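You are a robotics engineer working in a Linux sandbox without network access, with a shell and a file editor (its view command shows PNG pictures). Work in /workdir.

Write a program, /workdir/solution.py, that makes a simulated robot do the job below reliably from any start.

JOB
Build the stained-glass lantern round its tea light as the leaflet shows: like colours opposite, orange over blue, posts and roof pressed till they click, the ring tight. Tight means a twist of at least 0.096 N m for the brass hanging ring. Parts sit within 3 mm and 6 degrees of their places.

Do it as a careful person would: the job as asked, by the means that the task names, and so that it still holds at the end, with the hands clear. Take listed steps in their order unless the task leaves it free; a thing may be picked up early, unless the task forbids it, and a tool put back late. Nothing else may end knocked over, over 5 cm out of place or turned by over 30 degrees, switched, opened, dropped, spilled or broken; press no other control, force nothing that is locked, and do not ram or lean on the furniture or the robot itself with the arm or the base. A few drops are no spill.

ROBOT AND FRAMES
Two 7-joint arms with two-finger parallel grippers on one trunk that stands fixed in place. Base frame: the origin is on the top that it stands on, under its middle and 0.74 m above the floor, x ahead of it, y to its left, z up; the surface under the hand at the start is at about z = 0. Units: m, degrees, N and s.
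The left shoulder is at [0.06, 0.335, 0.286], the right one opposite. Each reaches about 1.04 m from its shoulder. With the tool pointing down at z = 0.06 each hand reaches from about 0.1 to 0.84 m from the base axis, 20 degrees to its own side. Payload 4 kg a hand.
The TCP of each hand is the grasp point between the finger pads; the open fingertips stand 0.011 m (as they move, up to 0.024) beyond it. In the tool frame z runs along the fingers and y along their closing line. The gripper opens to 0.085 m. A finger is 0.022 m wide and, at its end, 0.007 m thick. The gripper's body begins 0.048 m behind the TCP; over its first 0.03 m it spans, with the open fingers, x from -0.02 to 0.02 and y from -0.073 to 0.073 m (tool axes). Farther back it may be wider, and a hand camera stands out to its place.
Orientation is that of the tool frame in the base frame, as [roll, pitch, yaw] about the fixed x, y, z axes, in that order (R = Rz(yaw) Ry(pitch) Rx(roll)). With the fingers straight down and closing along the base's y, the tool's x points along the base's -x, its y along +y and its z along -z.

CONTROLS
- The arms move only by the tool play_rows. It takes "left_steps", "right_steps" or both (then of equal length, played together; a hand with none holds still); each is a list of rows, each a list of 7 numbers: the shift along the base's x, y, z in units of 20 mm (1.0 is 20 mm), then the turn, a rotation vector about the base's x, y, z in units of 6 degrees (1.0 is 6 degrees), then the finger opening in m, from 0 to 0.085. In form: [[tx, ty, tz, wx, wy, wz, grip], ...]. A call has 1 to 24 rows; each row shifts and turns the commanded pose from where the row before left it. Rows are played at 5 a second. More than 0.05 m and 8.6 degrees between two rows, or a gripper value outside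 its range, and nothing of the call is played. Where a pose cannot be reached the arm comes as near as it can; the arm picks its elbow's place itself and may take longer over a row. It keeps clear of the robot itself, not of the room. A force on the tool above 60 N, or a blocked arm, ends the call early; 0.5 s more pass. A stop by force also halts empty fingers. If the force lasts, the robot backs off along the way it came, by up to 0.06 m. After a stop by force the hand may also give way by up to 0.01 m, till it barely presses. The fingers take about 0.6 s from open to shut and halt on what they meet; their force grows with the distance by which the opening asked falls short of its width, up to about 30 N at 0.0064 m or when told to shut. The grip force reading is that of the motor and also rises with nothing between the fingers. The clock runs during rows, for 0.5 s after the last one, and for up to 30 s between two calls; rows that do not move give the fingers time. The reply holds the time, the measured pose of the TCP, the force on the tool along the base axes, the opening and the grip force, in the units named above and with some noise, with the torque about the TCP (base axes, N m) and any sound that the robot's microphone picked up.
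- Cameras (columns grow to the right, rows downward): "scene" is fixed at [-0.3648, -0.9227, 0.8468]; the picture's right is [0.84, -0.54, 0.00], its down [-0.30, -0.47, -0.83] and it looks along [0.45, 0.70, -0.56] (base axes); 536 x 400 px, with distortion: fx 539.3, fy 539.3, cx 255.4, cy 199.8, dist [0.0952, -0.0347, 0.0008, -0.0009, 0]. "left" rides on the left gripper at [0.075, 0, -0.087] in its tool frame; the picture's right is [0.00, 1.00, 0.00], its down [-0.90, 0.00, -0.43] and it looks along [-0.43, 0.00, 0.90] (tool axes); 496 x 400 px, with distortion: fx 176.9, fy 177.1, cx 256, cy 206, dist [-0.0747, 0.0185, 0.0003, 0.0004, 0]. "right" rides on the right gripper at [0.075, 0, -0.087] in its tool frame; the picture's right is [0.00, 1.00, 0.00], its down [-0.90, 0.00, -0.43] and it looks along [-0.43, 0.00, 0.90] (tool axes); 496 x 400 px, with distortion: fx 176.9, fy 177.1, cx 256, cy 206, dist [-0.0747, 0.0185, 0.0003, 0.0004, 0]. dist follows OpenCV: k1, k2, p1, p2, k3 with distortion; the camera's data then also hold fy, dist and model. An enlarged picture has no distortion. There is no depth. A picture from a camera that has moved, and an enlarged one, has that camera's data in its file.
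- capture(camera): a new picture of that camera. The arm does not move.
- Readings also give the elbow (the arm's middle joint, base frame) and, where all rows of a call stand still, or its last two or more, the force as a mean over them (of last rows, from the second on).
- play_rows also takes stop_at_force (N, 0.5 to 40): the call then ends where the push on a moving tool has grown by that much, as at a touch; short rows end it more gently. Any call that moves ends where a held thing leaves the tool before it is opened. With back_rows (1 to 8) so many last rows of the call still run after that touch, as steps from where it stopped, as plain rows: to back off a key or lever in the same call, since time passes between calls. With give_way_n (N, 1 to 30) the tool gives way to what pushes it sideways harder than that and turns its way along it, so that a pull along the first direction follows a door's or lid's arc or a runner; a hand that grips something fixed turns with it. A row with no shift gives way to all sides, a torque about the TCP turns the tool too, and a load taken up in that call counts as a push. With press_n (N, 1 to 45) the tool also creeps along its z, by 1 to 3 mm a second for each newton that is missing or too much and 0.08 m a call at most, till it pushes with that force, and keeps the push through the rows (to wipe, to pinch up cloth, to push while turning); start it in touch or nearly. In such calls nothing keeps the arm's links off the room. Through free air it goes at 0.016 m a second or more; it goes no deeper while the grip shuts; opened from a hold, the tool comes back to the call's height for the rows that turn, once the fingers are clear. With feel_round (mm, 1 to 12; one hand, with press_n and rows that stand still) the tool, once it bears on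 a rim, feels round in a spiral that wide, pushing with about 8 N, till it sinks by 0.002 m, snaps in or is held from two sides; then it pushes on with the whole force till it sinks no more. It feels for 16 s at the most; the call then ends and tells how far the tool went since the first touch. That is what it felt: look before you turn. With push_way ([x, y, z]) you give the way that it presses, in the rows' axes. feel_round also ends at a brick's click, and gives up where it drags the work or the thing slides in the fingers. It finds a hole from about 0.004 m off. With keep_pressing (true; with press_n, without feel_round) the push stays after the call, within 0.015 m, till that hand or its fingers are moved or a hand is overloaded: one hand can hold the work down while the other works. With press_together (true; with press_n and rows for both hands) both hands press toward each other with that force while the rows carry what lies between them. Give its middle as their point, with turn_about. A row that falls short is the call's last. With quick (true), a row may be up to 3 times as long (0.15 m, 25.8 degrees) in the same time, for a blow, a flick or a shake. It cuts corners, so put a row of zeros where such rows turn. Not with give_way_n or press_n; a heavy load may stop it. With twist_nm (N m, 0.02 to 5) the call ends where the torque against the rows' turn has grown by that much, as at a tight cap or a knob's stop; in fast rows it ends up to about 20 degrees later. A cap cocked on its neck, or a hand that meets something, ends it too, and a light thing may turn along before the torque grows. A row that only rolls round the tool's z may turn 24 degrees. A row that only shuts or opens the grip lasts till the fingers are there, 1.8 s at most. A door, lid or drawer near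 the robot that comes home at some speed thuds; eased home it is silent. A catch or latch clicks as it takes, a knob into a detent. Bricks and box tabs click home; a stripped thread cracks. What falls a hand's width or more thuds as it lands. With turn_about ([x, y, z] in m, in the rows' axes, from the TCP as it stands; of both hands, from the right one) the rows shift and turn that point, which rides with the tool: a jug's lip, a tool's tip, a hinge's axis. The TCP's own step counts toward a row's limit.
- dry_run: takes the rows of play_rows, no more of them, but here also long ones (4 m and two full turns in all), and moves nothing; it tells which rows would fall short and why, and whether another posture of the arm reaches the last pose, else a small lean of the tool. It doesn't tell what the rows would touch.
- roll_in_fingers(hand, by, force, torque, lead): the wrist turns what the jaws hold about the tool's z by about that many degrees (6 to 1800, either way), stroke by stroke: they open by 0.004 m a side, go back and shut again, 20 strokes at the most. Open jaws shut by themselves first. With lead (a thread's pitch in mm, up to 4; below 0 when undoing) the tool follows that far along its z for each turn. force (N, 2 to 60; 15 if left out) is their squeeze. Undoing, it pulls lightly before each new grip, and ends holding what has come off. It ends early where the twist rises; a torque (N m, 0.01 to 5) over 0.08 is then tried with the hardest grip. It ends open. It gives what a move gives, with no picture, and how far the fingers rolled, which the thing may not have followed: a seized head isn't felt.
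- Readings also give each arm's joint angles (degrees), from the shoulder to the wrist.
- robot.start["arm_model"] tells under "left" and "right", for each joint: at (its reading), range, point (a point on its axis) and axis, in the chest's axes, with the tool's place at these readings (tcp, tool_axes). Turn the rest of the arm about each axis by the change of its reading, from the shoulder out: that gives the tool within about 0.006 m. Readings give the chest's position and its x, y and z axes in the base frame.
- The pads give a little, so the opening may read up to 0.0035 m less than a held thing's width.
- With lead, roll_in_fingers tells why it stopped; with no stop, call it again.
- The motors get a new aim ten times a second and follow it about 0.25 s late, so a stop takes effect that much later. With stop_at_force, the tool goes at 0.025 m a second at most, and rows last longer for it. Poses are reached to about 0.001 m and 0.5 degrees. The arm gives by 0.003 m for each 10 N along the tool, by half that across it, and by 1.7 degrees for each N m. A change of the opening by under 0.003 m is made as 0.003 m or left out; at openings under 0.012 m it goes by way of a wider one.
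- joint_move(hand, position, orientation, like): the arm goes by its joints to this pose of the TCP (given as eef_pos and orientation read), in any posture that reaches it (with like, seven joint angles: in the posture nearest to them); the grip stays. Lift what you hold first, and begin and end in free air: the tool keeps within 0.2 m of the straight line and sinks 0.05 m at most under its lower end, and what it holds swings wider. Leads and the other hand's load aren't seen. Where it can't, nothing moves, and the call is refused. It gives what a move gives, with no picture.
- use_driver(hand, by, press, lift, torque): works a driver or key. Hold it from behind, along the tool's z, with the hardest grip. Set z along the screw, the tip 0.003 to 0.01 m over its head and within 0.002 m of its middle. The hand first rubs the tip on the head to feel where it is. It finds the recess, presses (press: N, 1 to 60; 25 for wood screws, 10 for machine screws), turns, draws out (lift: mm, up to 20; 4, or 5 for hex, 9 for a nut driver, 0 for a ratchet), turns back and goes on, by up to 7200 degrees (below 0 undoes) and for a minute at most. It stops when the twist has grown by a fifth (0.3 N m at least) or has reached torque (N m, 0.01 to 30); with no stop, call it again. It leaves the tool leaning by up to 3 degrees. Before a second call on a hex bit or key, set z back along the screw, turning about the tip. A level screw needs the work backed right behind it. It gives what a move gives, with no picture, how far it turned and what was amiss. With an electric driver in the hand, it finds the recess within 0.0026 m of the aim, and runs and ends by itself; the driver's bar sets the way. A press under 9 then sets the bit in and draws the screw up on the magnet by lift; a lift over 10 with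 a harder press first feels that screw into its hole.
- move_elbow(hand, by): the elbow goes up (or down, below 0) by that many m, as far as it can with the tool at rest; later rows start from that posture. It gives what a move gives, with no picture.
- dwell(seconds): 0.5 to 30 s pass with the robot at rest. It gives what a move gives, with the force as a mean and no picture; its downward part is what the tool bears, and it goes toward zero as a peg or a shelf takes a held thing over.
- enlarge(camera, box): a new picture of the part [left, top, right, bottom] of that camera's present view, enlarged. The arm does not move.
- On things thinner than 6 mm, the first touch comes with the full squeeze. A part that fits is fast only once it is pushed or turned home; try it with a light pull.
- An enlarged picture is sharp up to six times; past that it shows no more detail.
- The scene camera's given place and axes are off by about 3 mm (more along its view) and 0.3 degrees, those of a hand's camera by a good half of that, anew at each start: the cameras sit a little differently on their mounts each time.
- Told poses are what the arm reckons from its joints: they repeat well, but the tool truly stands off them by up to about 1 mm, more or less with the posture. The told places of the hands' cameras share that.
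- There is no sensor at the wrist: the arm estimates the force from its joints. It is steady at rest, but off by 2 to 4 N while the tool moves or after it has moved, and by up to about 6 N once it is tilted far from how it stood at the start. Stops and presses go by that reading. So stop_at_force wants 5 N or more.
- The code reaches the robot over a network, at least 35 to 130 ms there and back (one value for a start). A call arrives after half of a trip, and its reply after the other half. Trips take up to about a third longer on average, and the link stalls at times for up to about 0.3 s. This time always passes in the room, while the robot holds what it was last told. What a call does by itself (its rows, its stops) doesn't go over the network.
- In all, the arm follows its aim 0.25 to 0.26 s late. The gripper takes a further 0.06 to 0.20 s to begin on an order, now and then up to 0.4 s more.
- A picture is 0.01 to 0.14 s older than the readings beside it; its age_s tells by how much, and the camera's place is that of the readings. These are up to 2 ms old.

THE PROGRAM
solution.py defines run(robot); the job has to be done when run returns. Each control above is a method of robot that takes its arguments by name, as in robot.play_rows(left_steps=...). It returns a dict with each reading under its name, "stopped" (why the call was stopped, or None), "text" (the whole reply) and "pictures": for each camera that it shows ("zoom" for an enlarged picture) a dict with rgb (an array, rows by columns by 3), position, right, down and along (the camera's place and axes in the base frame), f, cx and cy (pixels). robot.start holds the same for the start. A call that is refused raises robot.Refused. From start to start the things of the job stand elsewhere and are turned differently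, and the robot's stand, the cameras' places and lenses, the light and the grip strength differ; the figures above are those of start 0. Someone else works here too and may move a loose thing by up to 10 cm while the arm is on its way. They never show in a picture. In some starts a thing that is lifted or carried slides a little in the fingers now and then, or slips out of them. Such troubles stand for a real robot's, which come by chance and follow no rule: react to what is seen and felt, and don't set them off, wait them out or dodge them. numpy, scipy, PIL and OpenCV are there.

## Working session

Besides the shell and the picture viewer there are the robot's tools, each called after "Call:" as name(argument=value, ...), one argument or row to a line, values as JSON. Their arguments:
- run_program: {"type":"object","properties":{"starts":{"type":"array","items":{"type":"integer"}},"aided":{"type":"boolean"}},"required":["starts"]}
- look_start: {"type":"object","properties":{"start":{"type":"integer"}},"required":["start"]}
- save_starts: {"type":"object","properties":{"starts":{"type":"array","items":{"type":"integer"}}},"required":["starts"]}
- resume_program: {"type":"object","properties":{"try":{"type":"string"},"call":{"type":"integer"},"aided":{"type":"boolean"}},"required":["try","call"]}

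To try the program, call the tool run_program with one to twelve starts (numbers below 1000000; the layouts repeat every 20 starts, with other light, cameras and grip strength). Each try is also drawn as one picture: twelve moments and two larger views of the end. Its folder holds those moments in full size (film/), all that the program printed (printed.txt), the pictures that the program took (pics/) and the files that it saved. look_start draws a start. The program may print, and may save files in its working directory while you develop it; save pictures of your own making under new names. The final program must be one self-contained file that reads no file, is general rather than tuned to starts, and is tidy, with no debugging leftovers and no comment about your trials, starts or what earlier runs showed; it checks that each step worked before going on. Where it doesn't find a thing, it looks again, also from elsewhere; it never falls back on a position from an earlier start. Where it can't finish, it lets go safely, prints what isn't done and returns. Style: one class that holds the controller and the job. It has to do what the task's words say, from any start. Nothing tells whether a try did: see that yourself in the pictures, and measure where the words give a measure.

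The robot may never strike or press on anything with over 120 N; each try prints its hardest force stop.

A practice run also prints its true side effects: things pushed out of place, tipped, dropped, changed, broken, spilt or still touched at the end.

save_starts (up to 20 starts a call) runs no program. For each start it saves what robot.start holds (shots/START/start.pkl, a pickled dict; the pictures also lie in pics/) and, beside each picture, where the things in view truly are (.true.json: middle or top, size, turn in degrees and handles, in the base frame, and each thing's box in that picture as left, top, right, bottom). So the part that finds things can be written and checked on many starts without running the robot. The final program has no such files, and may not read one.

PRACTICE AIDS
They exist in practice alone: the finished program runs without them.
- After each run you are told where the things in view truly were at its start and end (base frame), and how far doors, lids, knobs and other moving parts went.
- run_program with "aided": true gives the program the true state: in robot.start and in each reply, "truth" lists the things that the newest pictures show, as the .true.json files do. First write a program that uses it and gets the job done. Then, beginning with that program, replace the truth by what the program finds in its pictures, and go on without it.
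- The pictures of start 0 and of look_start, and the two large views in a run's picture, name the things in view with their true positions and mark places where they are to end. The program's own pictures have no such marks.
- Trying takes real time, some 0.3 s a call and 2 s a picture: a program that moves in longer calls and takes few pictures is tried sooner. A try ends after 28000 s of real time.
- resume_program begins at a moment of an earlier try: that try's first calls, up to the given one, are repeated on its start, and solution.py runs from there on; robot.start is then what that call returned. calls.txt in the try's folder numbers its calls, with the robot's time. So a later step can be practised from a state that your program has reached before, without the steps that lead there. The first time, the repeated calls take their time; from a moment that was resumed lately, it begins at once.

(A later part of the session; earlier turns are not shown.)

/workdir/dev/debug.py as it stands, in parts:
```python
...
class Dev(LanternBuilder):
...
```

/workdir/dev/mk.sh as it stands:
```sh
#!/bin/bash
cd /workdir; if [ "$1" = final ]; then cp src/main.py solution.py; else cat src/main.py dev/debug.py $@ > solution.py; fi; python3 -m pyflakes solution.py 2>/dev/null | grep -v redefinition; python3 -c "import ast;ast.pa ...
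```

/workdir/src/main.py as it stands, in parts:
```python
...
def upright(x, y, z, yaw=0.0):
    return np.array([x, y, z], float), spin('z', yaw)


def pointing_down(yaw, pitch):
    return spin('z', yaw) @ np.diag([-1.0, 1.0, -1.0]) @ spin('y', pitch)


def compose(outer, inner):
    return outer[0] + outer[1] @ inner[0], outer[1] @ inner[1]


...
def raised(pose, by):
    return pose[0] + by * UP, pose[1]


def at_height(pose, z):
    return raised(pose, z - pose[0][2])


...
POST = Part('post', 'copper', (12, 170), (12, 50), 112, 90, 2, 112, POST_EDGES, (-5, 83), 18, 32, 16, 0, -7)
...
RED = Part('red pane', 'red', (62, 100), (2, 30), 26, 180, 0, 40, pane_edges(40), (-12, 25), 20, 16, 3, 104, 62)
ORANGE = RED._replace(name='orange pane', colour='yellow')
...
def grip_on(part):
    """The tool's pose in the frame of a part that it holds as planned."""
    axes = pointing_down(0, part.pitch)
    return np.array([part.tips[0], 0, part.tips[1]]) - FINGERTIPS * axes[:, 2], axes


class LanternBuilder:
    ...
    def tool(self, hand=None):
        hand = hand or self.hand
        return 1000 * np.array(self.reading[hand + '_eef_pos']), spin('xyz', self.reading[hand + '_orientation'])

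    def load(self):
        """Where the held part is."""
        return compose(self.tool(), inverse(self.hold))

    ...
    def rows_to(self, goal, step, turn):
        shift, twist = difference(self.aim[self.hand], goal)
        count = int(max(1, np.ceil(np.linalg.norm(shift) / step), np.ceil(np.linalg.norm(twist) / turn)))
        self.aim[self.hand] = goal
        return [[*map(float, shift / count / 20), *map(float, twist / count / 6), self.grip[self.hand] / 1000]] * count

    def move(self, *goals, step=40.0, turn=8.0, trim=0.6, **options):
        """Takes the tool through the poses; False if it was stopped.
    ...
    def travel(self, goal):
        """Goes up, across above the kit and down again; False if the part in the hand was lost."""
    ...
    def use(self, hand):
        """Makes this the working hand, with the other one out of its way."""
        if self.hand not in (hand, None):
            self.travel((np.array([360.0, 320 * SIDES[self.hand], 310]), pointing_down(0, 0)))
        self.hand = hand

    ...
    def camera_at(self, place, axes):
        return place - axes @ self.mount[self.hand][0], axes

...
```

View /workdir/start0/pics/000_scene.png

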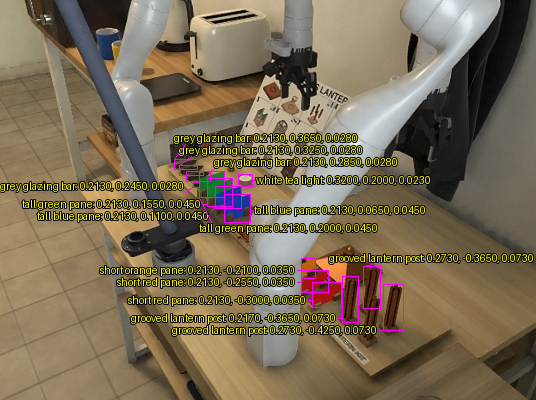

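```bash
cd /workdir; tail -45 runs/013_start3/log.txt | cut -c1-220; echo; tail -12 runs/013_start3/calls.txt | cut -c1-400; ls runs/013_start3 | grep -v '^p[0-9]'
```

```text
    #412 t502.0 insert/line_up r n1 tcp [186.  -46.5 182.2] foot [185.73 -50.69 134.68] rot [ -0.23   0.07 -89.53] F[-1.3, -1.6, 1.7] Tz -0.07 op 2.9
    #413 t502.8 insert/line_up r n1 tcp [186.9 -45.6 181. ] foot [186.63 -49.79 133.48] rot [ -0.23   0.07 -89.43] F[-1.2, -1.7, 1.1] Tz -0.07 op 2.9
    #414 t503.6 insert/line_up r n1 tcp [185.1 -45.8 182. ] foot [184.83 -49.99 134.48] rot [ -0.23   0.07 -89.43] F[-1.3, -1.7, 1.2] Tz -0.14 op 2.9
    #415 t504.3 insert/line_up r n1 tcp [186.6 -45.9 181.1] foot [186.33 -50.09 133.58] rot [ -0.23   0.07 -89.43] F[-0.9, -1.4, 1.9] Tz -0.08 op 2.9
    #416 t505.9 insert/sink r n5 tcp [186.3 -45.8 176.6] foot [186.03 -49.99 129.08] rot [ -0.23   0.07 -89.43] F[-0.9, -1.3, 1.7] Tz -0.01 op 2.9
  S sink left -0.4
    #417 t509.1 insert/sink r n11 tcp [186.7 -45.6 137.6] foot [186.35 -49.88  90.09] rot [ -0.38   0.06 -89.5 ] F[-2.6, -1.1, 3.1] Tz 0.06 op 2.9
  S sink left 1.6
    #418 t509.8 ease_off r n1 tcp [186.6 -45.6 137.6] foot [186.25 -49.88  90.09] rot [ -0.38   0.06 -89.5 ] F[-2.6, -0.8, 2.8] Tz 0.07 op 2.9
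    #419 t510.8 let_go/set_grip r n1 tcp [186.1 -46.4 137.3]  F[-2.4, -0.8, 1.1] Tz 0.02 op 15.8
    #420 t512.2 let_go r n4 tcp [186.6 -46.9 164.4]  F[-2.0, -1.1, -1.1] Tz -0.18 op 15.8
  M p081_14_mount_part q=0.65 at [186.04 -51.81  90.47] yaw -89.7 change [1.62 0.06 0.   0.   0.   0.  ]
== step 15 red pane (0, -42, False) call 421 t 512.2
    #422 t516.6 find/inspect/travel r n17 tcp [ 204. -256.  183.]  F[-2.0, 0.0, 0.2] Tz 0.07 op 15.8
  M p082_15_inspect q=0.72 at [ 210.74 -254.72   14.47] yaw 0.3 change [2.36 2.1  0.   0.   0.   0.29]
    #424 t518.3 find/inspect/travel r n4 tcp [ 206.8 -253.6   93.4]  F[-2.6, -1.2, 0.0] Tz -0.01 op 15.8
  M p083_15_inspect q=0.72 at [ 211.46 -254.63   14.47] yaw 0.3 change [0.72 0.09 0.   0.   0.   0.02]
    #426 t519.3 pick r n1 tcp [ 207.7 -253.8   94. ]  F[-2.1, -1.0, -0.7] Tz -0.08 op 15.8
    #427 t520.5 pick r n6 tcp [ 207.5 -253.7   84.7]  F[-2.1, -0.8, 0.1] Tz 0.07 op 15.8
    #428 t521.4 pick r n1 tcp [ 207.8 -252.6   63.4]  F[-1.4, -0.4, 0.1] Tz 0.02 op 15.8
    #429 t522.5 pick/set_grip r n1 tcp [ 207.4 -253.    63.5]  F[-2.1, -2.8, -0.3] Tz -0.08 op 2.9
    #430 t524.9 pick r n5 tcp [ 208.  -254.2   87.2] foot [ 211.63 -255.     38.15] rot [-0.94  0.48  0.04] F[-2.3, -1.8, 0.0] Tz -0.21 op 2.9
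    #431 t529.0 sight/travel r n14 tcp [268.9 -49.7 202.8] foot [272.87 -49.18 153.77] rot [0.56 0.09 0.5 ] F[-1.2, -2.0, -2.0] Tz -0.04 op 2.9
  M p084_15_sight q=0.61 at [227.72 -50.53  28.47] yaw 0.3 change [-0.26 -0.56  0.    0.    0.   -0.01]
  M p085_15_sight q=0.72 at [273.09 -49.31 153.77] yaw 0.5 change [ 0.22 -0.13  0.    0.    0.    0.  ]
    #434 t530.2 insert r n2 tcp [223.4 -92.6 203.5] foot [227.93 -92.36 154.5 ] rot [ 0.38 -0.32  0.57] F[-1.4, 0.0, -0.1] Tz -0.05 op 2.9
    #435 t531.2 insert/line_up r n2 tcp [224.  -92.  188.1] foot [228.28 -91.96 139.07] rot [ 0.19 -0.02  0.13] F[-1.8, -1.4, -0.5] Tz 0.11 op 2.9
    #436 t531.9 insert/line_up r n1 tcp [224.  -92.1 186.1] foot [228.28 -92.06 137.07] rot [ 0.19 -0.02  0.13] F[-1.7, -0.8, 0.0] Tz 0.14 op 2.9
    #437 t532.7 insert/line_up r n1 tcp [223.3 -93.1 184.7] foot [227.66 -92.98 135.68] rot [ 0.28 -0.12  0.1 ] F[-1.6, -1.0, 0.4] Tz 0.11 op 2.9
    #438 t533.5 insert/line_up r n1 tcp [224.  -92.4 183.3] foot [228.36 -92.28 134.28] rot [ 0.28 -0.12  0.1 ] F[-1.2, -0.7, -0.4] Tz 0.13 op 2.9
    #439 t534.2 insert/line_up r n1 tcp [223.7 -92.4 184.3] foot [228.06 -92.28 135.28] rot [ 0.28 -0.12  0.1 ] F[-1.3, -0.9, -0.7] Tz 0.09 op 2.9
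    #440 t535.0 insert/line_up r n1 tcp [223.9 -92.4 182.9] foot [228.26 -92.36 133.88] rot [ 0.19 -0.12  0.13] F[-1.4, -0.8, -0.9] Tz 0.13 op 2.9
    #441 t535.7 insert/line_up r n1 tcp [223.5 -92.4 184.5] foot [227.86 -92.28 135.48] rot [ 0.28 -0.12  0.1 ] F[-1.6, -0.6, -0.9] Tz 0.09 op 2.9
    #442 t536.5 insert/line_up r n1 tcp [223.7 -92.6 183.3] foot [228.06 -92.56 134.28] rot [ 0.19 -0.12  0.13] F[-1.5, -0.9, -0.9] Tz 0.13 op 2.9
    #443 t538.1 insert/sink r n5 tcp [223.6 -92.8 178.9] foot [227.96 -92.76 129.88] rot [ 0.19 -0.12  0.13] F[-1.8, -0.1, -0.7] Tz 0.22 op 2.9
  S sink left 0.4
    #444 t540.8 insert/sink r n11 tcp [223.5 -92.5 139. ] foot [227.78 -92.38  89.97] rot [ 0.28 -0.02  0.1 ] F[-1.5, -1.3, 4.0] Tz 0.2 op 2.9
  S sink left 1.5
    #445 t541.6 ease_off r n1 tcp [223.5 -92.8 140. ] foot [227.86 -92.68  90.98] rot [ 0.28 -0.12  0.1 ] F[-1.4, -1.6, 1.2] Tz 0.14 op 2.9
    #446 t542.6 let_go/set_grip r n1 tcp [223.6 -92.7 139.9]  F[-1.9, -1.3, 1.8] Tz 0.11 op 15.8
    #447 t543.9 let_go r n4 tcp [223.6 -93.  167. ]  F[-1.4, 0.2, 1.0] Tz -0.19 op 15.8
  M p086_15_mount_part q=0.60 at [229.3  -92.65  90.47] yaw 0.3 change [ 1.37 -0.13  0.    0.    0.    0.  ]
== step 16 red pane (0, 42, False) call 448 t 543.9
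    #449 t546.8 find/inspect/travel r n11 tcp [ 205.9 -278.3  182.9]  F[-0.1, -0.7, 0.9] Tz 0.0 op 15.8
    #450 t550.9 travel r n12 tcp [ 359.9 -319.4  309.8]  F[-1.3, -0.8, 1.0] Tz 0.04 op 15.8

439 534.2 s play_rows
440 535.0 s play_rows
441 535.7 s play_rows
442 536.5 s play_rows
443 538.1 s play_rows
444 540.8 s play_rows
445 541.6 s play_rows
446 542.6 s play_rows
447 543.9 s play_rows
448 544.0 s enlarge
449 546.8 s play_rows
450 550.9 s play_rows
calls.txt
film
film.png
log.txt
pics
printed.txt
solution.py
state00.pkl
state01.pkl
state02.pkl
state03.pkl
state04.pkl
state05.pkl
state06.pkl
state07.pkl
state08.pkl
state09.pkl
state10.pkl
state11.pkl
state12.pkl
state13.pkl
state14.pkl
state15.pkl
state16.pkl
```

```bash
cd /workdir; python3 - <<'E'
import pickle,numpy as np
s=pickle.load(open('shots/0/start.pkl','rb')) if __import__('os').path.exists('shots/0/start.pkl') else None
import glob; print(glob.glob('shots/*')[:30])
if s is None: s=pickle.load(open(glob.glob('shots/*/start.pkl')[0],'rb'))
print(s.keys()); 
import pprint; pprint.pprint(s['arm_model'],width=200)
E
ls dev; sed -n 1,80p dev/mot.py
```

```text
['shots/3', 'shots/8', 'shots/5', 'shots/17', 'shots/9', 'shots/2', 'shots/11', 'shots/13', 'shots/6', 'shots/14', 'shots/19', 'shots/7', 'shots/0', 'shots/10', 'shots/18', 'shots/15', 'shots/12', 'shots/16', 'shots/4', 'shots/1']
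dict_keys(['stopped', 'text', 't', 'left_eef_pos', 'left_orientation', 'left_wrist_force', 'left_torque', 'left_opening', 'left_finger_force', 'left_joint angles', 'left_elbow', 'right_eef_pos', 'right_orientation', 'right_wrist_force', 'right_torque', 'right_opening', 'right_finger_force', 'right_joint angles', 'right_elbow', 'chest position', 'chest axes', 'pictures', 'arm_model'])
{'left': {'at': [-4.79, 24.23, -45.62, 91.72, 18.05, 71.67, 136.01],
          'axis': [[0.0, 0.0, -1.0], [-0.0834, 0.9965, 0.0], [0.4089, 0.0342, 0.9119], [0.5912, 0.7513, -0.2933], [0.6826, -0.6598, -0.3142], [0.6952, 0.7188, 0.0009], [0.0009, 0.0004, -1.0]],
          'point': [[0.06, 0.33, -0.1283], [0.0596, 0.3354, 0.0], [0.145, 0.3489, 0.1919], [0.2273, 0.3513, 0.3856], [0.3658, 0.209, 0.322], [0.438, 0.139, 0.2887], [0.438, 0.139, 0.1212]],
          'range': [[-175.0, 175.0], [-126.0, 126.0], [-175.0, 175.0], [2.0, 145.0], [-175.0, 175.0], [-117.0, 117.0], [-175.0, 175.0]],
          'slides': [False, False, False, False, False, False, False],
          'tcp': [0.4382, 0.139, -0.0208],
          'tool_axes': [[-1.0, 0.0009, -0.0009], [0.0009, 1.0, 0.0004], [0.0009, 0.0004, -1.0]]},
 'right': {'at': [-25.76, 31.77, -62.39, 86.37, 28.44, 78.98, 141.44],
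           'axis': [[0.0, 0.0, 1.0], [0.4347, 0.9006, 0.0], [-0.4742, 0.2289, -0.8502], [-0.477, 0.7449, 0.4666], [-0.7686, -0.611, 0.1897], [-0.6224, 0.7827, -0.0011], [-0.0018, 0.0, 1.0]],
           'point': [[0.06, -0.33, -0.1283], [0.0577, -0.3348, 0.0], [0.1547, -0.3887, 0.1789], [0.2514, -0.4321, 0.3607], [0.4085, -0.3, 0.3242], [0.4898, -0.2352, 0.3041], [0.49, -0.235, 0.1366]],
           'range': [[-175.0, 175.0], [-126.0, 126.0], [-175.0, 175.0], [2.0, 145.0], [-175.0, 175.0], [-117.0, 117.0], [-175.0, 175.0]],
           'slides': [False, False, False, False, False, False, False],
           'tcp': [0.4903, -0.235, -0.0054],
           'tool_axes': [[-1.0, 0.0011, -0.0018], [0.0011, 1.0, 0.0], [0.0018, 0.0, -1.0]]}}
base.py
debug.py
e1.py
e2.py
e3.py
e4.py
e5.py
e6.py
e7.py
e8.py
e9.py
geo.py
mk.sh
mot.py
sheet.py
t.py
vt.py
Z = np.array([0, 0, 1.0])
class Mot(Dev):
    def __init__(s, robot):
        super().__init__(robot)
        s.aim = {h: s.pose(h) for h in ('left', 'right')}
    def go(s, h, p=None, R=None, grip=None, step=0.03, turn=8.0, k=0.6, tail=0, **kw):
        p0, R0 = s.aim[h]
        p = p0 if p is None else np.array(p, float); R = R0 if R is None else R
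        if grip is not None: s.grip[h] = grip
        dp = p - p0; w = np.degrees(Rot.from_matrix(R @ R0.T).as_rotvec())
        n = int(max(1, np.ceil(np.linalg.norm(dp) / step - 1e-6), np.ceil(np.linalg.norm(w) / turn)))
        rows = [list(dp / n / 0.02) + list(w / n / 6) + [s.grip[h]]] * n + [[0] * 6 + [s.grip[h]]] * tail
        for i in range(0, len(rows), 24):
            s.rows(h, rows[i:i + 24], **kw)
            if s.last.get('heard'): print('   heard', s.last['heard'])
            if s.last['stopped']: print('   stopped', s.last['stopped']); break
        mp, mR = s.pose(h)
        if s.last['stopped'] or (k > 0 and np.linalg.norm(mp - p) > 0.003):
            if not s.last['stopped']: print('   SHORT', h, np.round((mp - p) * 1000, 1), s.last[h + '_joint angles'])
            k = 1
        s.aim[h] = (p + k * (mp - p), Rot.from_rotvec(k * Rot.from_matrix(mR @ R.T).as_rotvec()).as_matrix() @ R)
        return s.last
    def T(s, name, near):
        T = [t for t in s.last.get('truth', []) if name in t['name']]
        if not T: return None
        t = min(T, key=lambda t: np.linalg.norm(np.array(t['centre']) - near))
        return t['centre'], t['yaw'], t['tilt']
    def fine(s, h, p, R):
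        """arrive at p from above in 1 mm steps"""
        for rnd in range(4):
            for dz in ([4, 3, 2, 1, 0] if rnd == 0 else [2, 1, 0]):
                s.go(h, p + Z * dz * 1e-3, R)
            e = s.pose(h)[0] - p
            if np.hypot(*e[:2]) < 0.0003: break
        print('   fine', rnd, np.round(e * 1000, 1))
    def shot(s, h, P, half, name):
        s.go(h, tail=0, k=0.3)
        p, R = s.pose(h)
        cam = p + R @ [0.075, 0, -0.087]
        pic = {'position': cam, 'right': R[:, 1], 'down': R @ [-0.9018, 0, -0.4322], 'along': R @ [-0.4322, 0, 0.9018], 'f': 176.9, 'cx': 256, 'cy': 206, 'dist': [-0.0747, 0.0185]}
        return s.zoom_at(h, pic, P, half, name)
```

```bash
cd /workdir; cat > dev/e10.py <<'E'


def run(robot):
    d = Dev(robot)
    def J(tag):
        h = d.hand
        print(tag, 'tcp', d.tool()[0], 'J', d.reading[h + '_joint angles'], 'elbow', d.reading[h + '_elbow'])
    def go(goal, tag):
        rows = None
        try:
            d.travel(goal)
        except RuntimeError as e:
            J('SHORT ' + tag)
            print(d.reading['text'][:600])
            d.aim[d.hand] = d.tool()
            keep = d.aim[d.hand]
            rows = d.rows_to(goal, 10, 8); d.aim[d.hand] = keep
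            print(robot.dry_run(**{d.hand + '_steps': rows})['text'][:900])
            d.move(goal, goal); J('again')
        J(tag)
    d.use('right'); d.ceiling = 159
    go(d.camera_at(np.array([330., -220, 400]), pointing_down(0, 25)), 'survey')
    lantern = upright(231, -50, 29)
    for part, xy, place, across in [(POST, (217, -365), (42, 42), 0), (POST, (273, -425), (-42, -42), 0), (ORANGE, (213, -165), (42, 0), 1), (ORANGE, (213, -210), (-42, 0), 1), (RED, (213, -255), (0, -42), 0), (RED, (213, -300), (0, 42), 0)]:
        pose = upright(*xy, 15)
        d.grip['right'] = 30
        go(at_height(compose(pose, grip_on(part)), 183), part.name + ' over')
        go(at_height(compose(pose, grip_on(part)), 100 if part is not POST else 170), part.name + ' low')
        hover = compose(compose(lantern, upright(*place, part.entry + 22, -90 * across)), grip_on(part))
        go(at_height(d.camera_at(lantern[0], hover[1]), hover[0][2]), 'sight')
        go(hover, 'hover')
        go(raised(hover, -60 if part is not POST else -20), 'seat')
E
dev/mk.sh dev/e10.py
```

```text
(no output)
```

Call:
run_program(
  starts=[3],
  aided=true,
)

```text
start 3: the program ran to its end; ended at 70 s after 35 calls; force stops 0; side effects: none; picture: runs/014_start3/film.png
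truly, at the start (base frame, m): white tea light middle [0.32, 0.2, 0.023], turned -90.0 degrees; tall blue pane middle [0.213, 0.065, 0.045], turned 0.0 degrees; grey glazing bar middle [0.213, 0.245, 0.028], turned 0.0 degrees; short orange pane middle [0.213, -0.165, 0.035], turned 0.0 degrees; tall blue pane middle [0.213, 0.11, 0.045], turned 0.0 degrees; grey glazing bar middle [0.213, 0.285, 0.028], turned 0.0 degrees; short orange pane middle [0.213, -0.21, 0.035], turned 0.0 degrees; tall green pane middle [0.213, 0.155, 0.045], turned 0.0 degrees; grey glazing bar middle [0.213, 0.325, 0.028], turned 0.0 degrees; short red pane middle [0.213, -0.255, 0.035], turned 0.0 degrees; tall green pane middle [0.213, 0.2, 0.045], turned 0.0 degrees; grey glazing bar middle [0.213, 0.365, 0.028], turned 0.0 degrees; short red pane middle [0.213, -0.3, 0.035], turned 0.0 degrees; grooved lantern post middle [0.273, -0.365, 0.073], turned -90.0 degrees; grooved lantern post middle [0.273, -0.425, 0.073], turned -90.0 degrees; grooved lantern post middle [0.217, -0.365, 0.073], turned -90.0 degrees
truly, at the end (base frame, m): white tea light middle [0.32, 0.2, 0.023], turned -90.0 degrees; tall blue pane middle [0.213, 0.065, 0.045], turned 0.0 degrees; grey glazing bar middle [0.213, 0.245, 0.028], turned 0.0 degrees; short orange pane middle [0.213, -0.165, 0.035], turned 0.0 degrees; tall blue pane middle [0.213, 0.11, 0.045], turned 0.0 degrees; grey glazing bar middle [0.213, 0.285, 0.028], turned 0.0 degrees; short orange pane middle [0.213, -0.21, 0.035], turned 0.0 degrees; tall green pane middle [0.213, 0.155, 0.045], turned 0.0 degrees; grey glazing bar middle [0.213, 0.325, 0.028], turned 0.0 degrees; short red pane middle [0.213, -0.255, 0.035], turned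 0.0 degrees; tall green pane middle [0.213, 0.2, 0.045], turned 0.0 degrees; grey glazing bar middle [0.213, 0.365, 0.028], turned 0.0 degrees; short red pane middle [0.213, -0.3, 0.035], turned 0.0 degrees; grooved lantern post middle [0.273, -0.365, 0.073], turned -90.0 degrees; grooved lantern post middle [0.273, -0.425, 0.073], turned -90.0 degrees; grooved lantern post middle [0.217, -0.365, 0.073], turned -90.0 degrees
7039]
t: 61.6
left_eef_pos: [0.4446, 0.1169, 0.304]
left_orientation: [-179.9, 0.0, 179.9]
left_wrist_force: [-0.3, 1.5, -0.8]
left_torque: [-0.23, -0.12, -0.01]
left_opening: 0.0853
left_finger_force: 0.1
left_joint angles: [0.6, 23.8, -42.4, 83.6, 16.0, 78.8, 136.4]
left_elbow: [0.2259, 0.3349, 0.6729]
right_eef_pos: [0.2108, -0.2773, 0.1836]
right_orientation: [-179.6, -19.9, 179.9]
right_wrist_force: [-0.7, 0.5, 0.9]
right_torque: [-0.1, -0.04, 0.02]
right_opening: 0.0299
right_finger_force: 0.1
right_joint angles: [-168.3, -6.4, -174.5, 130.5, -2.6, 63.1, 175.4]
right_elbow: [0.103, -0.3031, 0.
right hand would fall short: row 2 (row 2: joint 3, 7 at its end (1 is at the shoulder); short by 0.009 m and 1.0 degrees; another posture of the arm reaches the last pose)
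again tcp [ 209.2 -280.8  183.6] J [-168.6, -6.2, -173.8, 130.8, -2.5, 63.0, 175.8] elbow [0.1022, -0.3028, 0.7039]
red pane over tcp [ 209.2 -280.8  183.6] J [-168.6, -6.2, -173.8, 130.8, -2.5, 63.0, 175.8] elbow [0.1022, -0.3028, 0.7039]
SHORT red pane low tcp [ 208.6 -283.8  183.3] J [-168.3, -6.0, -173.6, 130.9, -1.8, 63.0, 175.2] elbow [0.1001, -0.3031, 0.7039]
t: 63.2
left_eef_pos: [0.4446, 0.117, 0.3039]
left_orientation: [-179.9, 0.0, 179.9]
left_wrist_force: [-0.4, 1.2, -0.8]
left_torque: [-0.19, -0.14, -0.01]
left_opening: 0.0853
left_finger_force: 0.0
left_joint angles: [0.6, 23.8, -42.4, 83.6, 16.0, 78.8, 136.4]
left_elbow: [0.2259, 0.3349, 0.6729]
right_eef_pos: [0.2086, -0.2838, 0.1833]
right_orientation: [-178.8, -19.9, 179.1]
right_wrist_force: [-2.5, -0.2, 0.5]
right_torque: [0.12, -0.3, -0.1]
right_opening: 0.0299
right_finger_force: 0.2
right_joint angles: [-168.3, -6.0, -173.6, 130.9, -1.8, 63.0, 175.2]
right_elbow: [0.1001, -0.3031, 0
right hand would fall short: row 3, 7 (row 3: joint 3, 7 at its end (1 is at the shoulder); short by 0.01 m and 1.0 degrees; another posture of the arm reaches the last pose)
again tcp [ 207.5 -286.7  164.9] J [-168.0, -8.6, -172.4, 133.0, -2.0, 58.6, 176.4] elbow [0.118, -0.2991, 0.702]
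red pane low tcp [ 207.5 -286.7  164.9] J [-168.0, -8.6, -172.4, 133.0, -2.0, 58.6, 176.4] elbow [0.118, -0.2991, 0.702]
sight tcp [271.3 -49.1 202.6] J [-125.6, -24.5, -157.6, 101.1, -20.3, 74.7, 156.5] elbow [0.149, -0.1759, 0.6682]
hover tcp [226.8  -7.4 203. ] J [-115.2, -24.7, -154.5, 101.3, -24.0, 73.9, 150.1] elbow [0.12, -0.1611, 0.667]
seat tcp [227.4  -8.4 142. ] J [-116.7, -30.0, -156.0, 106.3, -27.3, 64.6, 155.6] elbow [0.1401, -0.1318, 0.6491]
```

```bash
cd /workdir; grep -E ' tcp ' runs/014_start3/printed.txt | cut -c1-170; python3 - <<'E'
import pickle,glob
for i in range(20):
    s=pickle.load(open(f'/workdir/shots/{i}/start.pkl','rb'))
    print(i,s['left_joint angles'],s['right_joint angles'])
E
```

```text
survey tcp [ 360.9 -219.2  289. ] J [-25.8, 37.8, -69.9, 87.7, 17.6, 97.1, 133.9] elbow [0.284, -0.4489, 0.6221]
post over tcp [ 219.  -365.3  183.3] J [-71.9, 28.8, -85.4, 129.1, 24.9, 69.6, 149.4] elbow [0.1099, -0.5209, 0.658]
post low tcp [ 219.6 -364.5  169.8] J [-69.8, 29.8, -83.0, 130.8, 26.7, 66.7, 147.7] elbow [0.1201, -0.5251, 0.6538]
sight tcp [274.5 -50.2 157. ] J [3.8, 41.3, -60.8, 104.7, 22.1, 64.3, 107.8] elbow [0.334, -0.32, 0.6063]
hover tcp [274.8  -8.1 156.5] J [10.6, 43.9, -59.1, 99.0, 22.6, 66.0, 105.2] elbow [0.344, -0.285, 0.5929]
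seat tcp [276.6  -8.  137.4] J [10.7, 45.6, -57.9, 100.3, 23.8, 63.2, 104.9] elbow [0.3531, -0.2828, 0.584]
post over tcp [ 274.9 -424.5  182.6] J [-69.6, 33.6, -75.3, 119.1, 31.1, 74.4, 157.2] elbow [0.13, -0.5469, 0.6399]
post low tcp [ 275.  -424.3  170.4] J [-68.2, 34.9, -73.7, 120.2, 32.5, 72.7, 155.9] elbow [0.138, -0.5519, 0.635]
sight tcp [274.8 -49.7 156.4] J [3.4, 41.4, -61.0, 104.9, 22.1, 63.9, 108.2] elbow [0.334, -0.3219, 0.605]
hover tcp [191.8 -92.1 156.7] J [-0.7, 33.0, -65.8, 120.5, 16.8, 54.7, 105.7] elbow [0.2839, -0.3419, 0.6421]
seat tcp [191.3 -92.4 137.1] J [1.5, 35.0, -63.2, 122.2, 19.1, 51.2, 104.4] elbow [0.2971, -0.333, 0.6341]
orange pane over tcp [ 209.1 -164.9  183.2] J [-21.5, 29.8, -74.2, 122.6, 14.3, 62.1, 118.1] elbow [0.246, -0.4141, 0.6538]
orange pane low tcp [ 209.1 -164.5  100.1] J [-9.9, 38.8, -60.8, 129.4, 25.4, 47.0, 111.1] elbow [0.3139, -0.383, 0.6169]
sight tcp [232.2 -90.9 202.7] J [-37.9, -0.7, -72.4, 132.8, -27.8, 39.3, 75.9] elbow [0.0449, -0.331, 0.7059]
hover tcp [273.  -46.2 201.8] J [-12.4, 14.0, -60.6, 124.6, -3.0, 34.0, 46.3] elbow [0.1529, -0.359, 0.6951]
seat tcp [272.7 -45.8 143.3] J [0.2, 21.2, -49.3, 130.8, 5.9, 20.4, 39.3] elbow [0.208, -0.3371, 0.68]
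orange pane over tcp [ 209.8 -210.6  182.7] J [-34.7, 37.5, -87.1, 125.9, 22.7, 66.5, 112.6] elbow [0.26, -0.4821, 0.624]
orange pane low tcp [ 209.3 -210.1  100.3] J [-22.9, 44.2, -71.3, 132.9, 34.8, 52.1, 105.6] elbow [0.3219, -0.4508, 0.5921]
sight tcp [231.4 -90.2 202.3] J [-52.6, 5.6, -92.5, 133.1, -16.8, 35.5, 63.4] elbow [0.072, -0.3652, 0.705]
hover tcp [188.4 -46.3 202.5] J [-49.0, 0.1, -99.3, 132.7, -22.9, 33.9, 57.1] elbow [0.0471, -0.3337, 0.7069]
seat tcp [188.9 -46.4 142.5] J [-81.6, -13.7, -121.6, 139.9, -57.5, 31.8, 97.4] elbow [0.03, -0.2281, 0.693]
red pane over tcp [ 209.4 -254.9  183.1] J [-149.7, -7.5, -158.6, 129.6, -6.6, 63.2, 175.5] elbow [0.1009, -0.2861, 0.7031]
red pane low tcp [ 209.5 -254.9  100.5] J [-164.8, -19.9, -175.2, 137.2, -7.3, 42.8, 175.8] elbow [0.1941, -0.2751, 0.6811]
sight tcp [271.1 -49.5 202.4] J [-125.9, -24.5, -158.0, 101.1, -20.2, 74.6, 156.1] elbow [0.1491, -0.1772, 0.6678]
hover tcp [226.6 -92.1 202.4] J [-123.4, -17.2, -155.6, 112.4, -18.7, 70.1, 157.2] elbow [0.1149, -0.2139, 0.687]
seat tcp [227.5 -92.3 141.7] J [-124.0, -24.3, -155.1, 117.1, -23.5, 60.8, 163.8] elbow [0.1441, -0.1751, 0.668]
SHORT red pane over tcp [ 210.8 -277.3  183.6] J [-168.3, -6.4, -174.5, 130.5, -2.6, 63.1, 175.4] elbow [0.103, -0.3031, 0.7039]
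again tcp [ 209.2 -280.8  183.6] J [-168.6, -6.2, -173.8, 130.8, -2.5, 63.0, 175.8] elbow [0.1022, -0.3028, 0.7039]
red pane over tcp [ 209.2 -280.8  183.6] J [-168.6, -6.2, -173.8, 130.8, -2.5, 63.0, 175.8] elbow [0.1022, -0.3028, 0.7039]
SHORT red pane low tcp [ 208.6 -283.8  183.3] J [-168.3, -6.0, -173.6, 130.9, -1.8, 63.0, 175.2] elbow [0.1001, -0.3031, 0.7039]
again tcp [ 207.5 -286.7  164.9] J [-168.0, -8.6, -172.4, 133.0, -2.0, 58.6, 176.4] elbow [0.118, -0.2991, 0.702]
red pane low tcp [ 207.5 -286.7  164.9] J [-168.0, -8.6, -172.4, 133.0, -2.0, 58.6, 176.4] elbow [0.118, -0.2991, 0.702]
sight tcp [271.3 -49.1 202.6] J [-125.6, -24.5, -157.6, 101.1, -20.3, 74.7, 156.5] elbow [0.149, -0.1759, 0.6682]
hover tcp [226.8  -7.4 203. ] J [-115.2, -24.7, -154.5, 101.3, -24.0, 73.9, 150.1] elbow [0.12, -0.1611, 0.667]
seat tcp [227.4  -8.4 142. ] J [-116.7, -30.0, -156.0, 106.3, -27.3, 64.6, 155.6] elbow [0.1401, -0.1318, 0.6491]
0 [-4.8, 24.2, -45.6, 91.7, 18.1, 71.7, 136.0] [-25.8, 31.8, -62.4, 86.4, 28.4, 79.0, 141.4]
1 [1.9, 17.4, -31.7, 86.9, 9.1, 78.3, 145.8] [-31.5, 33.3, -71.5, 85.1, 31.6, 84.1, 139.7]
2 [-1.8, 18.6, -37.1, 87.9, 11.3, 77.3, 143.7] [-46.5, 36.2, -87.3, 90.2, 36.2, 88.2, 138.6]
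3 [0.6, 23.8, -42.4, 83.6, 16.0, 78.8, 136.4] [-39.1, 28.8, -75.7, 80.8, 27.9, 91.3, 146.1]
4 [-1.9, 18.3, -37.0, 87.8, 11.2, 77.5, 143.9] [-41.8, 33.0, -81.4, 85.6, 32.6, 89.0, 141.4]
5 [13.8, 22.7, -25.5, 81.4, 9.8, 78.1, 140.4] [-41.4, 36.8, -83.7, 89.3, 36.7, 86.6, 137.0]
6 [10.0, 24.8, -30.2, 87.6, 12.9, 71.2, 137.9] [-37.4, 34.6, -79.0, 85.7, 34.0, 87.2, 138.6]
7 [9.5, 23.8, -30.9, 85.3, 12.4, 74.3, 138.5] [-22.0, 33.7, -53.6, 81.7, 27.2, 78.1, 147.6]
8 [12.9, 20.3, -24.0, 80.5, 8.2, 81.0, 143.2] [-35.1, 34.0, -79.2, 80.6, 33.3, 91.8, 139.2]
9 [19.9, 9.7, -20.1, 87.4, 3.4, 83.4, 139.8] [-23.0, 28.0, -55.6, 84.0, 23.0, 80.1, 146.6]
10 [24.5, 12.0, -17.5, 86.9, 3.7, 81.6, 137.8] [-40.4, 39.5, -83.6, 92.2, 39.4, 84.2, 133.9]
11 [-4.1, 20.8, -39.0, 95.9, 13.9, 68.3, 141.8] [-37.2, 36.6, -80.0, 87.9, 36.1, 85.7, 136.4]
12 [25.5, 11.2, -15.8, 85.1, 3.0, 84.1, 138.7] [-41.8, 29.8, -78.8, 82.6, 29.2, 90.9, 145.2]
13 [1.8, 22.1, -37.3, 87.5, 13.7, 75.0, 139.4] [-35.7, 37.1, -77.2, 90.3, 36.5, 82.1, 135.8]
14 [21.4, 11.1, -20.3, 85.8, 3.9, 83.8, 138.2] [-16.0, 15.3, -49.7, 84.7, 11.9, 85.3, 146.6]
15 [4.9, 21.0, -34.8, 80.7, 11.9, 82.0, 140.5] [-34.6, 32.7, -73.8, 85.7, 31.4, 84.9, 140.7]
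16 [2.9, 21.2, -32.1, 93.8, 11.7, 68.5, 142.2] [-46.8, 33.5, -85.7, 87.5, 33.4, 89.8, 141.7]
17 [-9.8, 20.8, -46.4, 93.8, 15.6, 72.2, 140.4] [-44.5, 40.8, -87.2, 95.0, 40.9, 84.4, 133.3]
18 [16.9, 9.7, -23.5, 87.3, 3.9, 83.8, 139.5] [-47.5, 37.4, -88.7, 91.7, 37.4, 87.8, 137.5]
19 [8.8, 16.7, -24.2, 80.8, 6.8, 83.9, 147.2] [-28.2, 29.9, -64.4, 83.1, 26.9, 83.7, 143.9]
```

```bash
cd /workdir; ls shots/0/pics; python3 - <<'E'
import json,glob,collections
c=collections.Counter()
for f in glob.glob('/workdir/shots/*/pics/*.true.json'):
    d=json.load(open(f))
    L=d if isinstance(d,list) else d.get('things',d)
    for t in L: c[t['name']]+=1
print(c)
print(json.dumps(L[:2])[:1200])
E
python3 - <<'E'
import pickle,glob,collections
c=collections.Counter(); ex={}
for f in glob.glob('/workdir/runs/013_start*/p*.pkl'):
    d=pickle.load(open(f,'rb'))
    for t in d.get('truth') or []: c[t['name']]+=1; ex[t['name']]=t
print(c)
for k,v in ex.items(): print(v)
E
cat runs/013_start2/printed.txt; ls runs/011_start0 runs/012_start0 runs/009_start0 | head -120
```

```text
000_left.json
000_left.png
000_left.true.json
000_right.json
000_right.png
000_right.true.json
000_scene.json
000_scene.png
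000_scene.true.json
Counter({'grey glazing bar': 240, 'grooved lantern post': 180, 'tall blue pane': 120, 'short orange pane': 120, 'tall green pane': 120, 'short red pane': 120, 'white tea light': 60})
[{"name": "white tea light", "centre": [0.32, 0.2, 0.023], "size": [0.038, 0.038, 0.016], "yaw": -90.0, "tilt": 0, "foot_top_z": [0.015, 0.031], "box": [270, 89, 291, 113]}, {"name": "tall blue pane", "centre": [0.213, 0.065, 0.045], "size": [0.076, 0.003, 0.06], "yaw": 0.0, "tilt": 0, "foot_top_z": [0.015, 0.075], "box": [189, 0, 207, 57]}]
Counter({'grey glazing bar': 1096, 'grooved lantern post': 822, 'tall blue pane': 548, 'short orange pane': 548, 'tall green pane': 548, 'short red pane': 548, 'white tea light': 274})
{'name': 'white tea light', 'centre': [0.23, -0.05, 0.037], 'size': [0.038, 0.038, 0.016], 'yaw': -90.0, 'tilt': 0, 'foot_top_z': [0.029, 0.045]}
{'name': 'tall blue pane', 'centre': [0.272, -0.05, 0.059], 'size': [0.076, 0.003, 0.06], 'yaw': 89.0, 'tilt': 0, 'foot_top_z': [0.029, 0.089]}
{'name': 'grey glazing bar', 'centre': [0.213, 0.365, 0.028], 'size': [0.076, 0.007, 0.01], 'yaw': 0.0, 'tilt': 0, 'foot_top_z': [0.023, 0.033]}
{'name': 'short orange pane', 'centre': [0.213, -0.21, 0.035], 'size': [0.076, 0.003, 0.04], 'yaw': 0.0, 'tilt': 0, 'foot_top_z': [0.015, 0.055]}
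{'name': 'tall green pane', 'centre': [0.213, 0.2, 0.045], 'size': [0.076, 0.003, 0.06], 'yaw': 0.0, 'tilt': 0, 'foot_top_z': [0.015, 0.075]}
{'name': 'short red pane', 'centre': [0.213, -0.3, 0.035], 'size': [0.076, 0.003, 0.04], 'yaw': 0.0, 'tilt': 0, 'foot_top_z': [0.015, 0.055]}
{'name': 'grooved lantern post', 'centre': [0.272, -0.092, 0.077], 'size': [0.016, 0.016, 0.112], 'yaw': -90.0, 'tilt': 0, 'foot_top_z': [0.021, 0.133]}
Stopped: the post would not go into its place. Not done: post, post, blue pane, blue pane, green pane, green pane, glazing bar, glazing bar, glazing bar, glazing bar, orange pane, orange pane, red pane, red pane, roof, ring.
t 215.5 calls 173 pictures 33 clicks 2
runs/009_start0:
calls.txt
film
film.png
freed.pkl
freed.png
pics
printed.txt
ring_over.pkl
ring_over.png
solution.py
under.pkl
under.png

runs/011_start0:
calls.txt
film
film.png
pics
printed.txt
s0.pkl
s0.png
s1.pkl
s1.png
s2.pkl
s2.png
s3.pkl
s3.png
solution.py

runs/012_start0:
calls.txt
end.pkl
end.png
film
film.png
pics
printed.txt
solution.py
v0.pkl
v0.png
v1.pkl
v1.png
v10.pkl
v10.png
v11.pkl
v11.png
v12.pkl
v12.png
v2.pkl
v2.png
v3.pkl
v3.png
v4.pkl
v4.png
v5.pkl
v5.png
v6.pkl
v6.png
v7.pkl
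v7.png
v8.pkl
v8.png
v9.pkl
v9.png
```

```bash
cd /workdir; cat dev/e8.py | head -60; cat runs/011_start0/printed.txt | cut -c1-200 | tail -40; python3 - <<'E'
import cv2,numpy as np
ims=[cv2.imread(f'/workdir/runs/011_start0/s{i}.png') for i in range(4)]
cv2.imwrite('/tmp/a.png',np.vstack([np.hstack(ims[:2]),np.hstack(ims[2:])]))
E
```

```text
CAM = np.array([0.075, 0, -0.087])
def both(d, goals):
    rows = {}
    for h, (p, R, g) in goals.items():
        p0, R0 = d.aim[h]
        dp = np.array(p) - p0; w = np.degrees(Rot.from_matrix(R @ R0.T).as_rotvec())
        n = int(max(1, np.ceil(np.linalg.norm(dp) / 0.045), np.ceil(np.linalg.norm(w) / 8.4)))
        rows[h] = [[float(v) for v in list(dp / n / 0.02) + list(w / n / 6) + [g]]] * n
        d.aim[h] = (np.array(p, float), R); d.grip[h] = g
    n = max(4, max(len(r) for r in rows.values()) + 1)
    d.last = d.r.play_rows(**{h + '_steps': r + [[0] * 6 + [d.grip[h]]] * (n - len(r)) for h, r in rows.items()})
    print(d.last['t'], d.last['stopped'], {h: np.round((d.pose(h)[0] - d.aim[h][0]) * 1000, 1) for h in rows})
def eye(c, yaw, pitch, g):
    R = down(yaw, pitch)
    return np.array(c) - R @ CAM, R, g
def zoom(d, h, P, half, name):
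    p, R = d.pose(h)
    pic = {'position': p + R @ CAM, 'right': R[:, 1], 'down': R @ [-0.9018, 0, -0.4322], 'along': R @ [-0.4322, 0, 0.9018], 'f': 176.9, 'cx': 256, 'cy': 206, 'dist': [-0.0747, 0.0185]}
    d.zoom_at(h, pic, P, half, name)
def tips(d, h, half, name):
    p, R = d.pose(h)
    zoom(d, h, p + R @ [0.011, 0, 0.012], half, name)
def run(robot):
    d = Mot(robot)
    both(d, {h: (np.r_[d.aim[h][0][:2], max(0.3, d.aim[h][0][2])], d.aim[h][1], 0.03) for h in ('left', 'right')})
    both(d, {'left': eye([0.33, 0.22, 0.40], 0, 25, 0.03), 'right': eye([0.33, -0.22, 0.40], 0, 25, 0.03)})
    for h in ('left', 'right'):
        d.zoom(h, [106, 60, 406, 301], 'sv_' + h)
        tips(d, h, 36, 'tips_' + h)
    both(d, {'left': eye([0.32, 0.2, 0.2], 0, 0, 0.055), 'right': eye([0.273, -0.365, 0.29], 0, 18, 0.032)})
    zoom(d, 'left', [0.32, 0.2, 0.03], 70, 'tea'); zoom(d, 'right', [0.273, -0.365, 0.129], 70, 'post')
    both(d, {'left': eye([0.32, 0.28, 0.2], 0, 0, 0.045), 'right': eye([0.217, -0.425, 0.29], 0, 18, 0.032)})
    zoom(d, 'left', [0.32, 0.28, 0.03], 50, 'ring'); zoom(d, 'right', [0.217, -0.425, 0.129], 45, 'post2')
    both(d, {'left': eye([0.213, 0.11, 0.24], 0, 18, 0.016), 'right': eye([0.324, -0.24, 0.28], 0, 0, 0.045)})
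    zoom(d, 'left', [0.213, 0.11, 0.075], 65, 'blue'); zoom(d, 'right', [0.324, -0.24, 0.03], 70, 'roof')
    both(d, {'left': eye([0.213, 0.285, 0.2], 0, 22, 0.018), 'right': eye([0.213, -0.21, 0.22], 0, 20, 0.016)})
    zoom(d, 'left', [0.213, 0.285, 0.03], 65, 'bar'); zoom(d, 'right', [0.213, -0.21, 0.055], 65, 'orange')
    both(d, {'left': eye([0.213, 0.2, 0.24], 0, 18, 0.016), 'right': eye([0.231, -0.05, 0.26], 0, 18, 0.016)})
    zoom(d, 'left', [0.213, 0.2, 0.075], 65, 'green'); zoom(d, 'right', [0.231, -0.05, 0.029], 60, 'base')
start t 261.9 [230.8 -49.6 217.9] [-179.9, 0.1, -0.3] F [0.7, 1.2, 0.2] T [-0.12, 0.28, 0.06] op 0.0209 q7 -67.4  
touch t 262.7 [230.9 -49.8 217.1] [-179.9, 0.2, -0.3] F [-1.3, 2.7, 1.7] T [-0.03, 0.25, 0.09] op 0.0209 q7 -67.3  
turn t 264.1 [230.7 -49.9 216.9] [-179.9, 0.2, -30.1] F [-2.5, 4.1, 5.4] T [-0.18, 0.01, -0.08] op 0.0209 q7 -40.3  
turn t 265.4 [230.6 -49.9 216.8] [-179.9, 0.0, -60.0] F [-3.5, 2.8, 7.2] T [0.24, -0.1, -0.08] op 0.0209 q7 -13.3  
turn t 266.8 [230.7 -49.9 216.7] [-180.0, 0.0, -90.0] F [-1.4, 4.3, 5.9] T [-0.27, 0.18, -0.14] op 0.0209 q7 13.7  
turn t 268.1 [230.7 -49.9 216.6] [180.0, 0.0, -119.9] F [-2.6, 3.5, 3.7] T [-0.07, -0.01, -0.15] op 0.0209 q7 40.3  
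turn t 269.5 [230.4 -49.9 216.3] [180.0, 0.0, -150.0] F [-2.3, 2.7, 5.4] T [0.16, 0.0, -0.05] op 0.0209 q7 66.6  
turn t 270.8 [230.4 -49.9 216.2] [-180.0, 0.0, 179.8] F [-2.0, 3.7, 7.0] T [0.01, 0.07, 0.0] op 0.0209 q7 92.4  
pull t 272.9 [230.4 -50.  216.2] [-180.0, 0.0, 179.8] F [-1.7, 2.7, 3.3] T [-0.03, 0.02, -0.01] op 0.0209 q7 92.4  
back t 273.6 [230.4 -50.  216.2] [-180.0, 0.0, 179.8] F [-1.9, 4.1, 8.2] T [0.02, 0.07, 0.0] op 0.0209 q7 92.4  
open t 275.2 [230.4 -49.9 216.2] [-180.0, 0.1, 179.8] F [1.1, 1.1, 0.5] T [-0.03, -0.01, -0.03] op 0.042 q7 92.4  
back t 278.1 [231.8 -50.7 213.8] [-180.0, 0.0, 0.0] F [1.5, 1.4, 2.0] T [-0.07, 0.06, -0.14] op 0.042 q7 -20.9  
shut t 279.9 [232.1 -50.2 213.7] [-179.9, 0.1, -0.3] F [0.8, 2.3, 2.1] T [0.03, 0.05, -0.04] op 0.0209 q7 -20.7  
turn t 281.2 [231.9 -50.9 213.4] [-179.9, 0.1, -30.1] F [1.2, 1.3, 4.6] T [0.02, 0.2, -0.04] op 0.0209 q7 2.8  
turn t 282.6 [231.1 -51.3 213.5] [180.0, 0.1, -60.5] F [-0.2, -1.4, 3.4] T [0.1, 0.27, -0.03] op 0.0209 q7 26.6  
turn t 284.0 [230.4 -51.2 213.6] [-179.9, -0.1, -90.4] F [-2.6, -1.5, 3.5] T [-0.32, -0.05, -0.13] op 0.0209 q7 50.3  
turn t 285.4 [230.  -51.  213.5] [-179.9, -0.2, -120.1] F [-2.3, 0.8, 3.7] T [-0.2, 0.26, -0.03] op 0.0209 q7 74.8  
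turn t 286.7 [229.5 -50.6 213.2] [-179.9, -0.3, -150.3] F [-2.5, 1.2, 4.7] T [0.17, 0.07, -0.18] op 0.0209 q7 100.5  
turn t 288.2 [230.3 -49.8 213.3] [-179.8, -0.3, 179.7] F [-4.9, 2.2, 3.6] T [-0.04, -0.15, -0.02] op 0.0209 q7 126.6  
open t 290.2 [229.5 -49.7 213. ] [-179.8, -0.2, 179.4] F [-1.0, 1.9, 0.1] T [-0.11, -0.21, 0.06] op 0.042 q7 126.6  
back t 293.5 [232.  -50.3 212.4] [179.9, -0.2, 0.0] F [1.2, 2.0, -0.1] T [-0.24, 0.18, -0.09] op 0.042 q7 -20.8  
shut t 296.0 [232.2 -50.1 212.4] [180.0, -0.1, -0.2] F [1.1, 2.8, 0.1] T [-0.19, 0.12, -0.12] op 0.0209 q7 -20.6  
turn t 297.4 [231.7 -50.7 212.3] [-180.0, -0.2, -30.0] F [1.1, 0.6, 4.9] T [0.08, -0.01, 0.11] op 0.0209 q7 2.9  
turn t 298.7 [231.2 -51.2 212.2] [179.9, -0.2, -60.0] F [-1.1, 0.7, 5.2] T [-0.03, 0.03, -0.04] op 0.0209 q7 26.5  
turn t 300.1 [230.4 -51.6 212. ] [-179.9, -0.2, -90.1] F [-2.5, -1.9, 2.9] T [-0.11, 0.09, 0.0] op 0.0209 q7 50.3  
turn t 301.4 [229.8 -51.2 211.8] [-180.0, -0.2, -120.2] F [-2.9, -0.2, 4.4] T [-0.09, 0.21, -0.01] op 0.0209 q7 75.0  
turn t 302.8 [230.  -50.6 212. ] [179.9, -0.4, -150.4] F [-4.5, 2.2, 4.9] T [-0.01, -0.1, -0.27] op 0.0209 q7 100.9  
turn t 304.9 [229.4 -49.9 212. ] [-179.8, -0.3, 179.7] F [-3.4, 2.4, 3.5] T [-0.08, -0.05, -0.14] op 0.0209 q7 126.6  
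open t 306.3 [229.4 -49.7 211.8] [-179.8, -0.3, 179.5] F [0.6, 1.8, 0.8] T [-0.12, 0.1, -0.16] op 0.042 q7 126.7  
back t 309.6 [231.2 -50.3 210.6] [179.9, -0.2, -0.1] F [0.1, 0.6, 0.0] T [0.12, -0.05, 0.13] op 0.042 q7 -20.6  
shut t 311.7 [231.5 -49.9 210.6] [180.0, -0.1, -0.3] F [-0.2, 2.4, 0.1] T [0.05, 0.0, 0.05] op 0.0209 q7 -20.4  
turn t 313.1 [231.4 -50.4 210.5] [-180.0, -0.1, -30.0] F [-0.4, 2.5, 3.4] T [0.06, 0.08, -0.25] op 0.0209 q7 3.1  
turn t 314.8 [231.  -50.8 210.4] [-179.9, 0.0, -60.3] F [-0.7, 0.8, 0.8] T [0.02, -0.12, 0.17] op 0.0209 q7 26.7  stopped in row 2 (left hand): the torque grew by the amount asked; the commanded pose 
```

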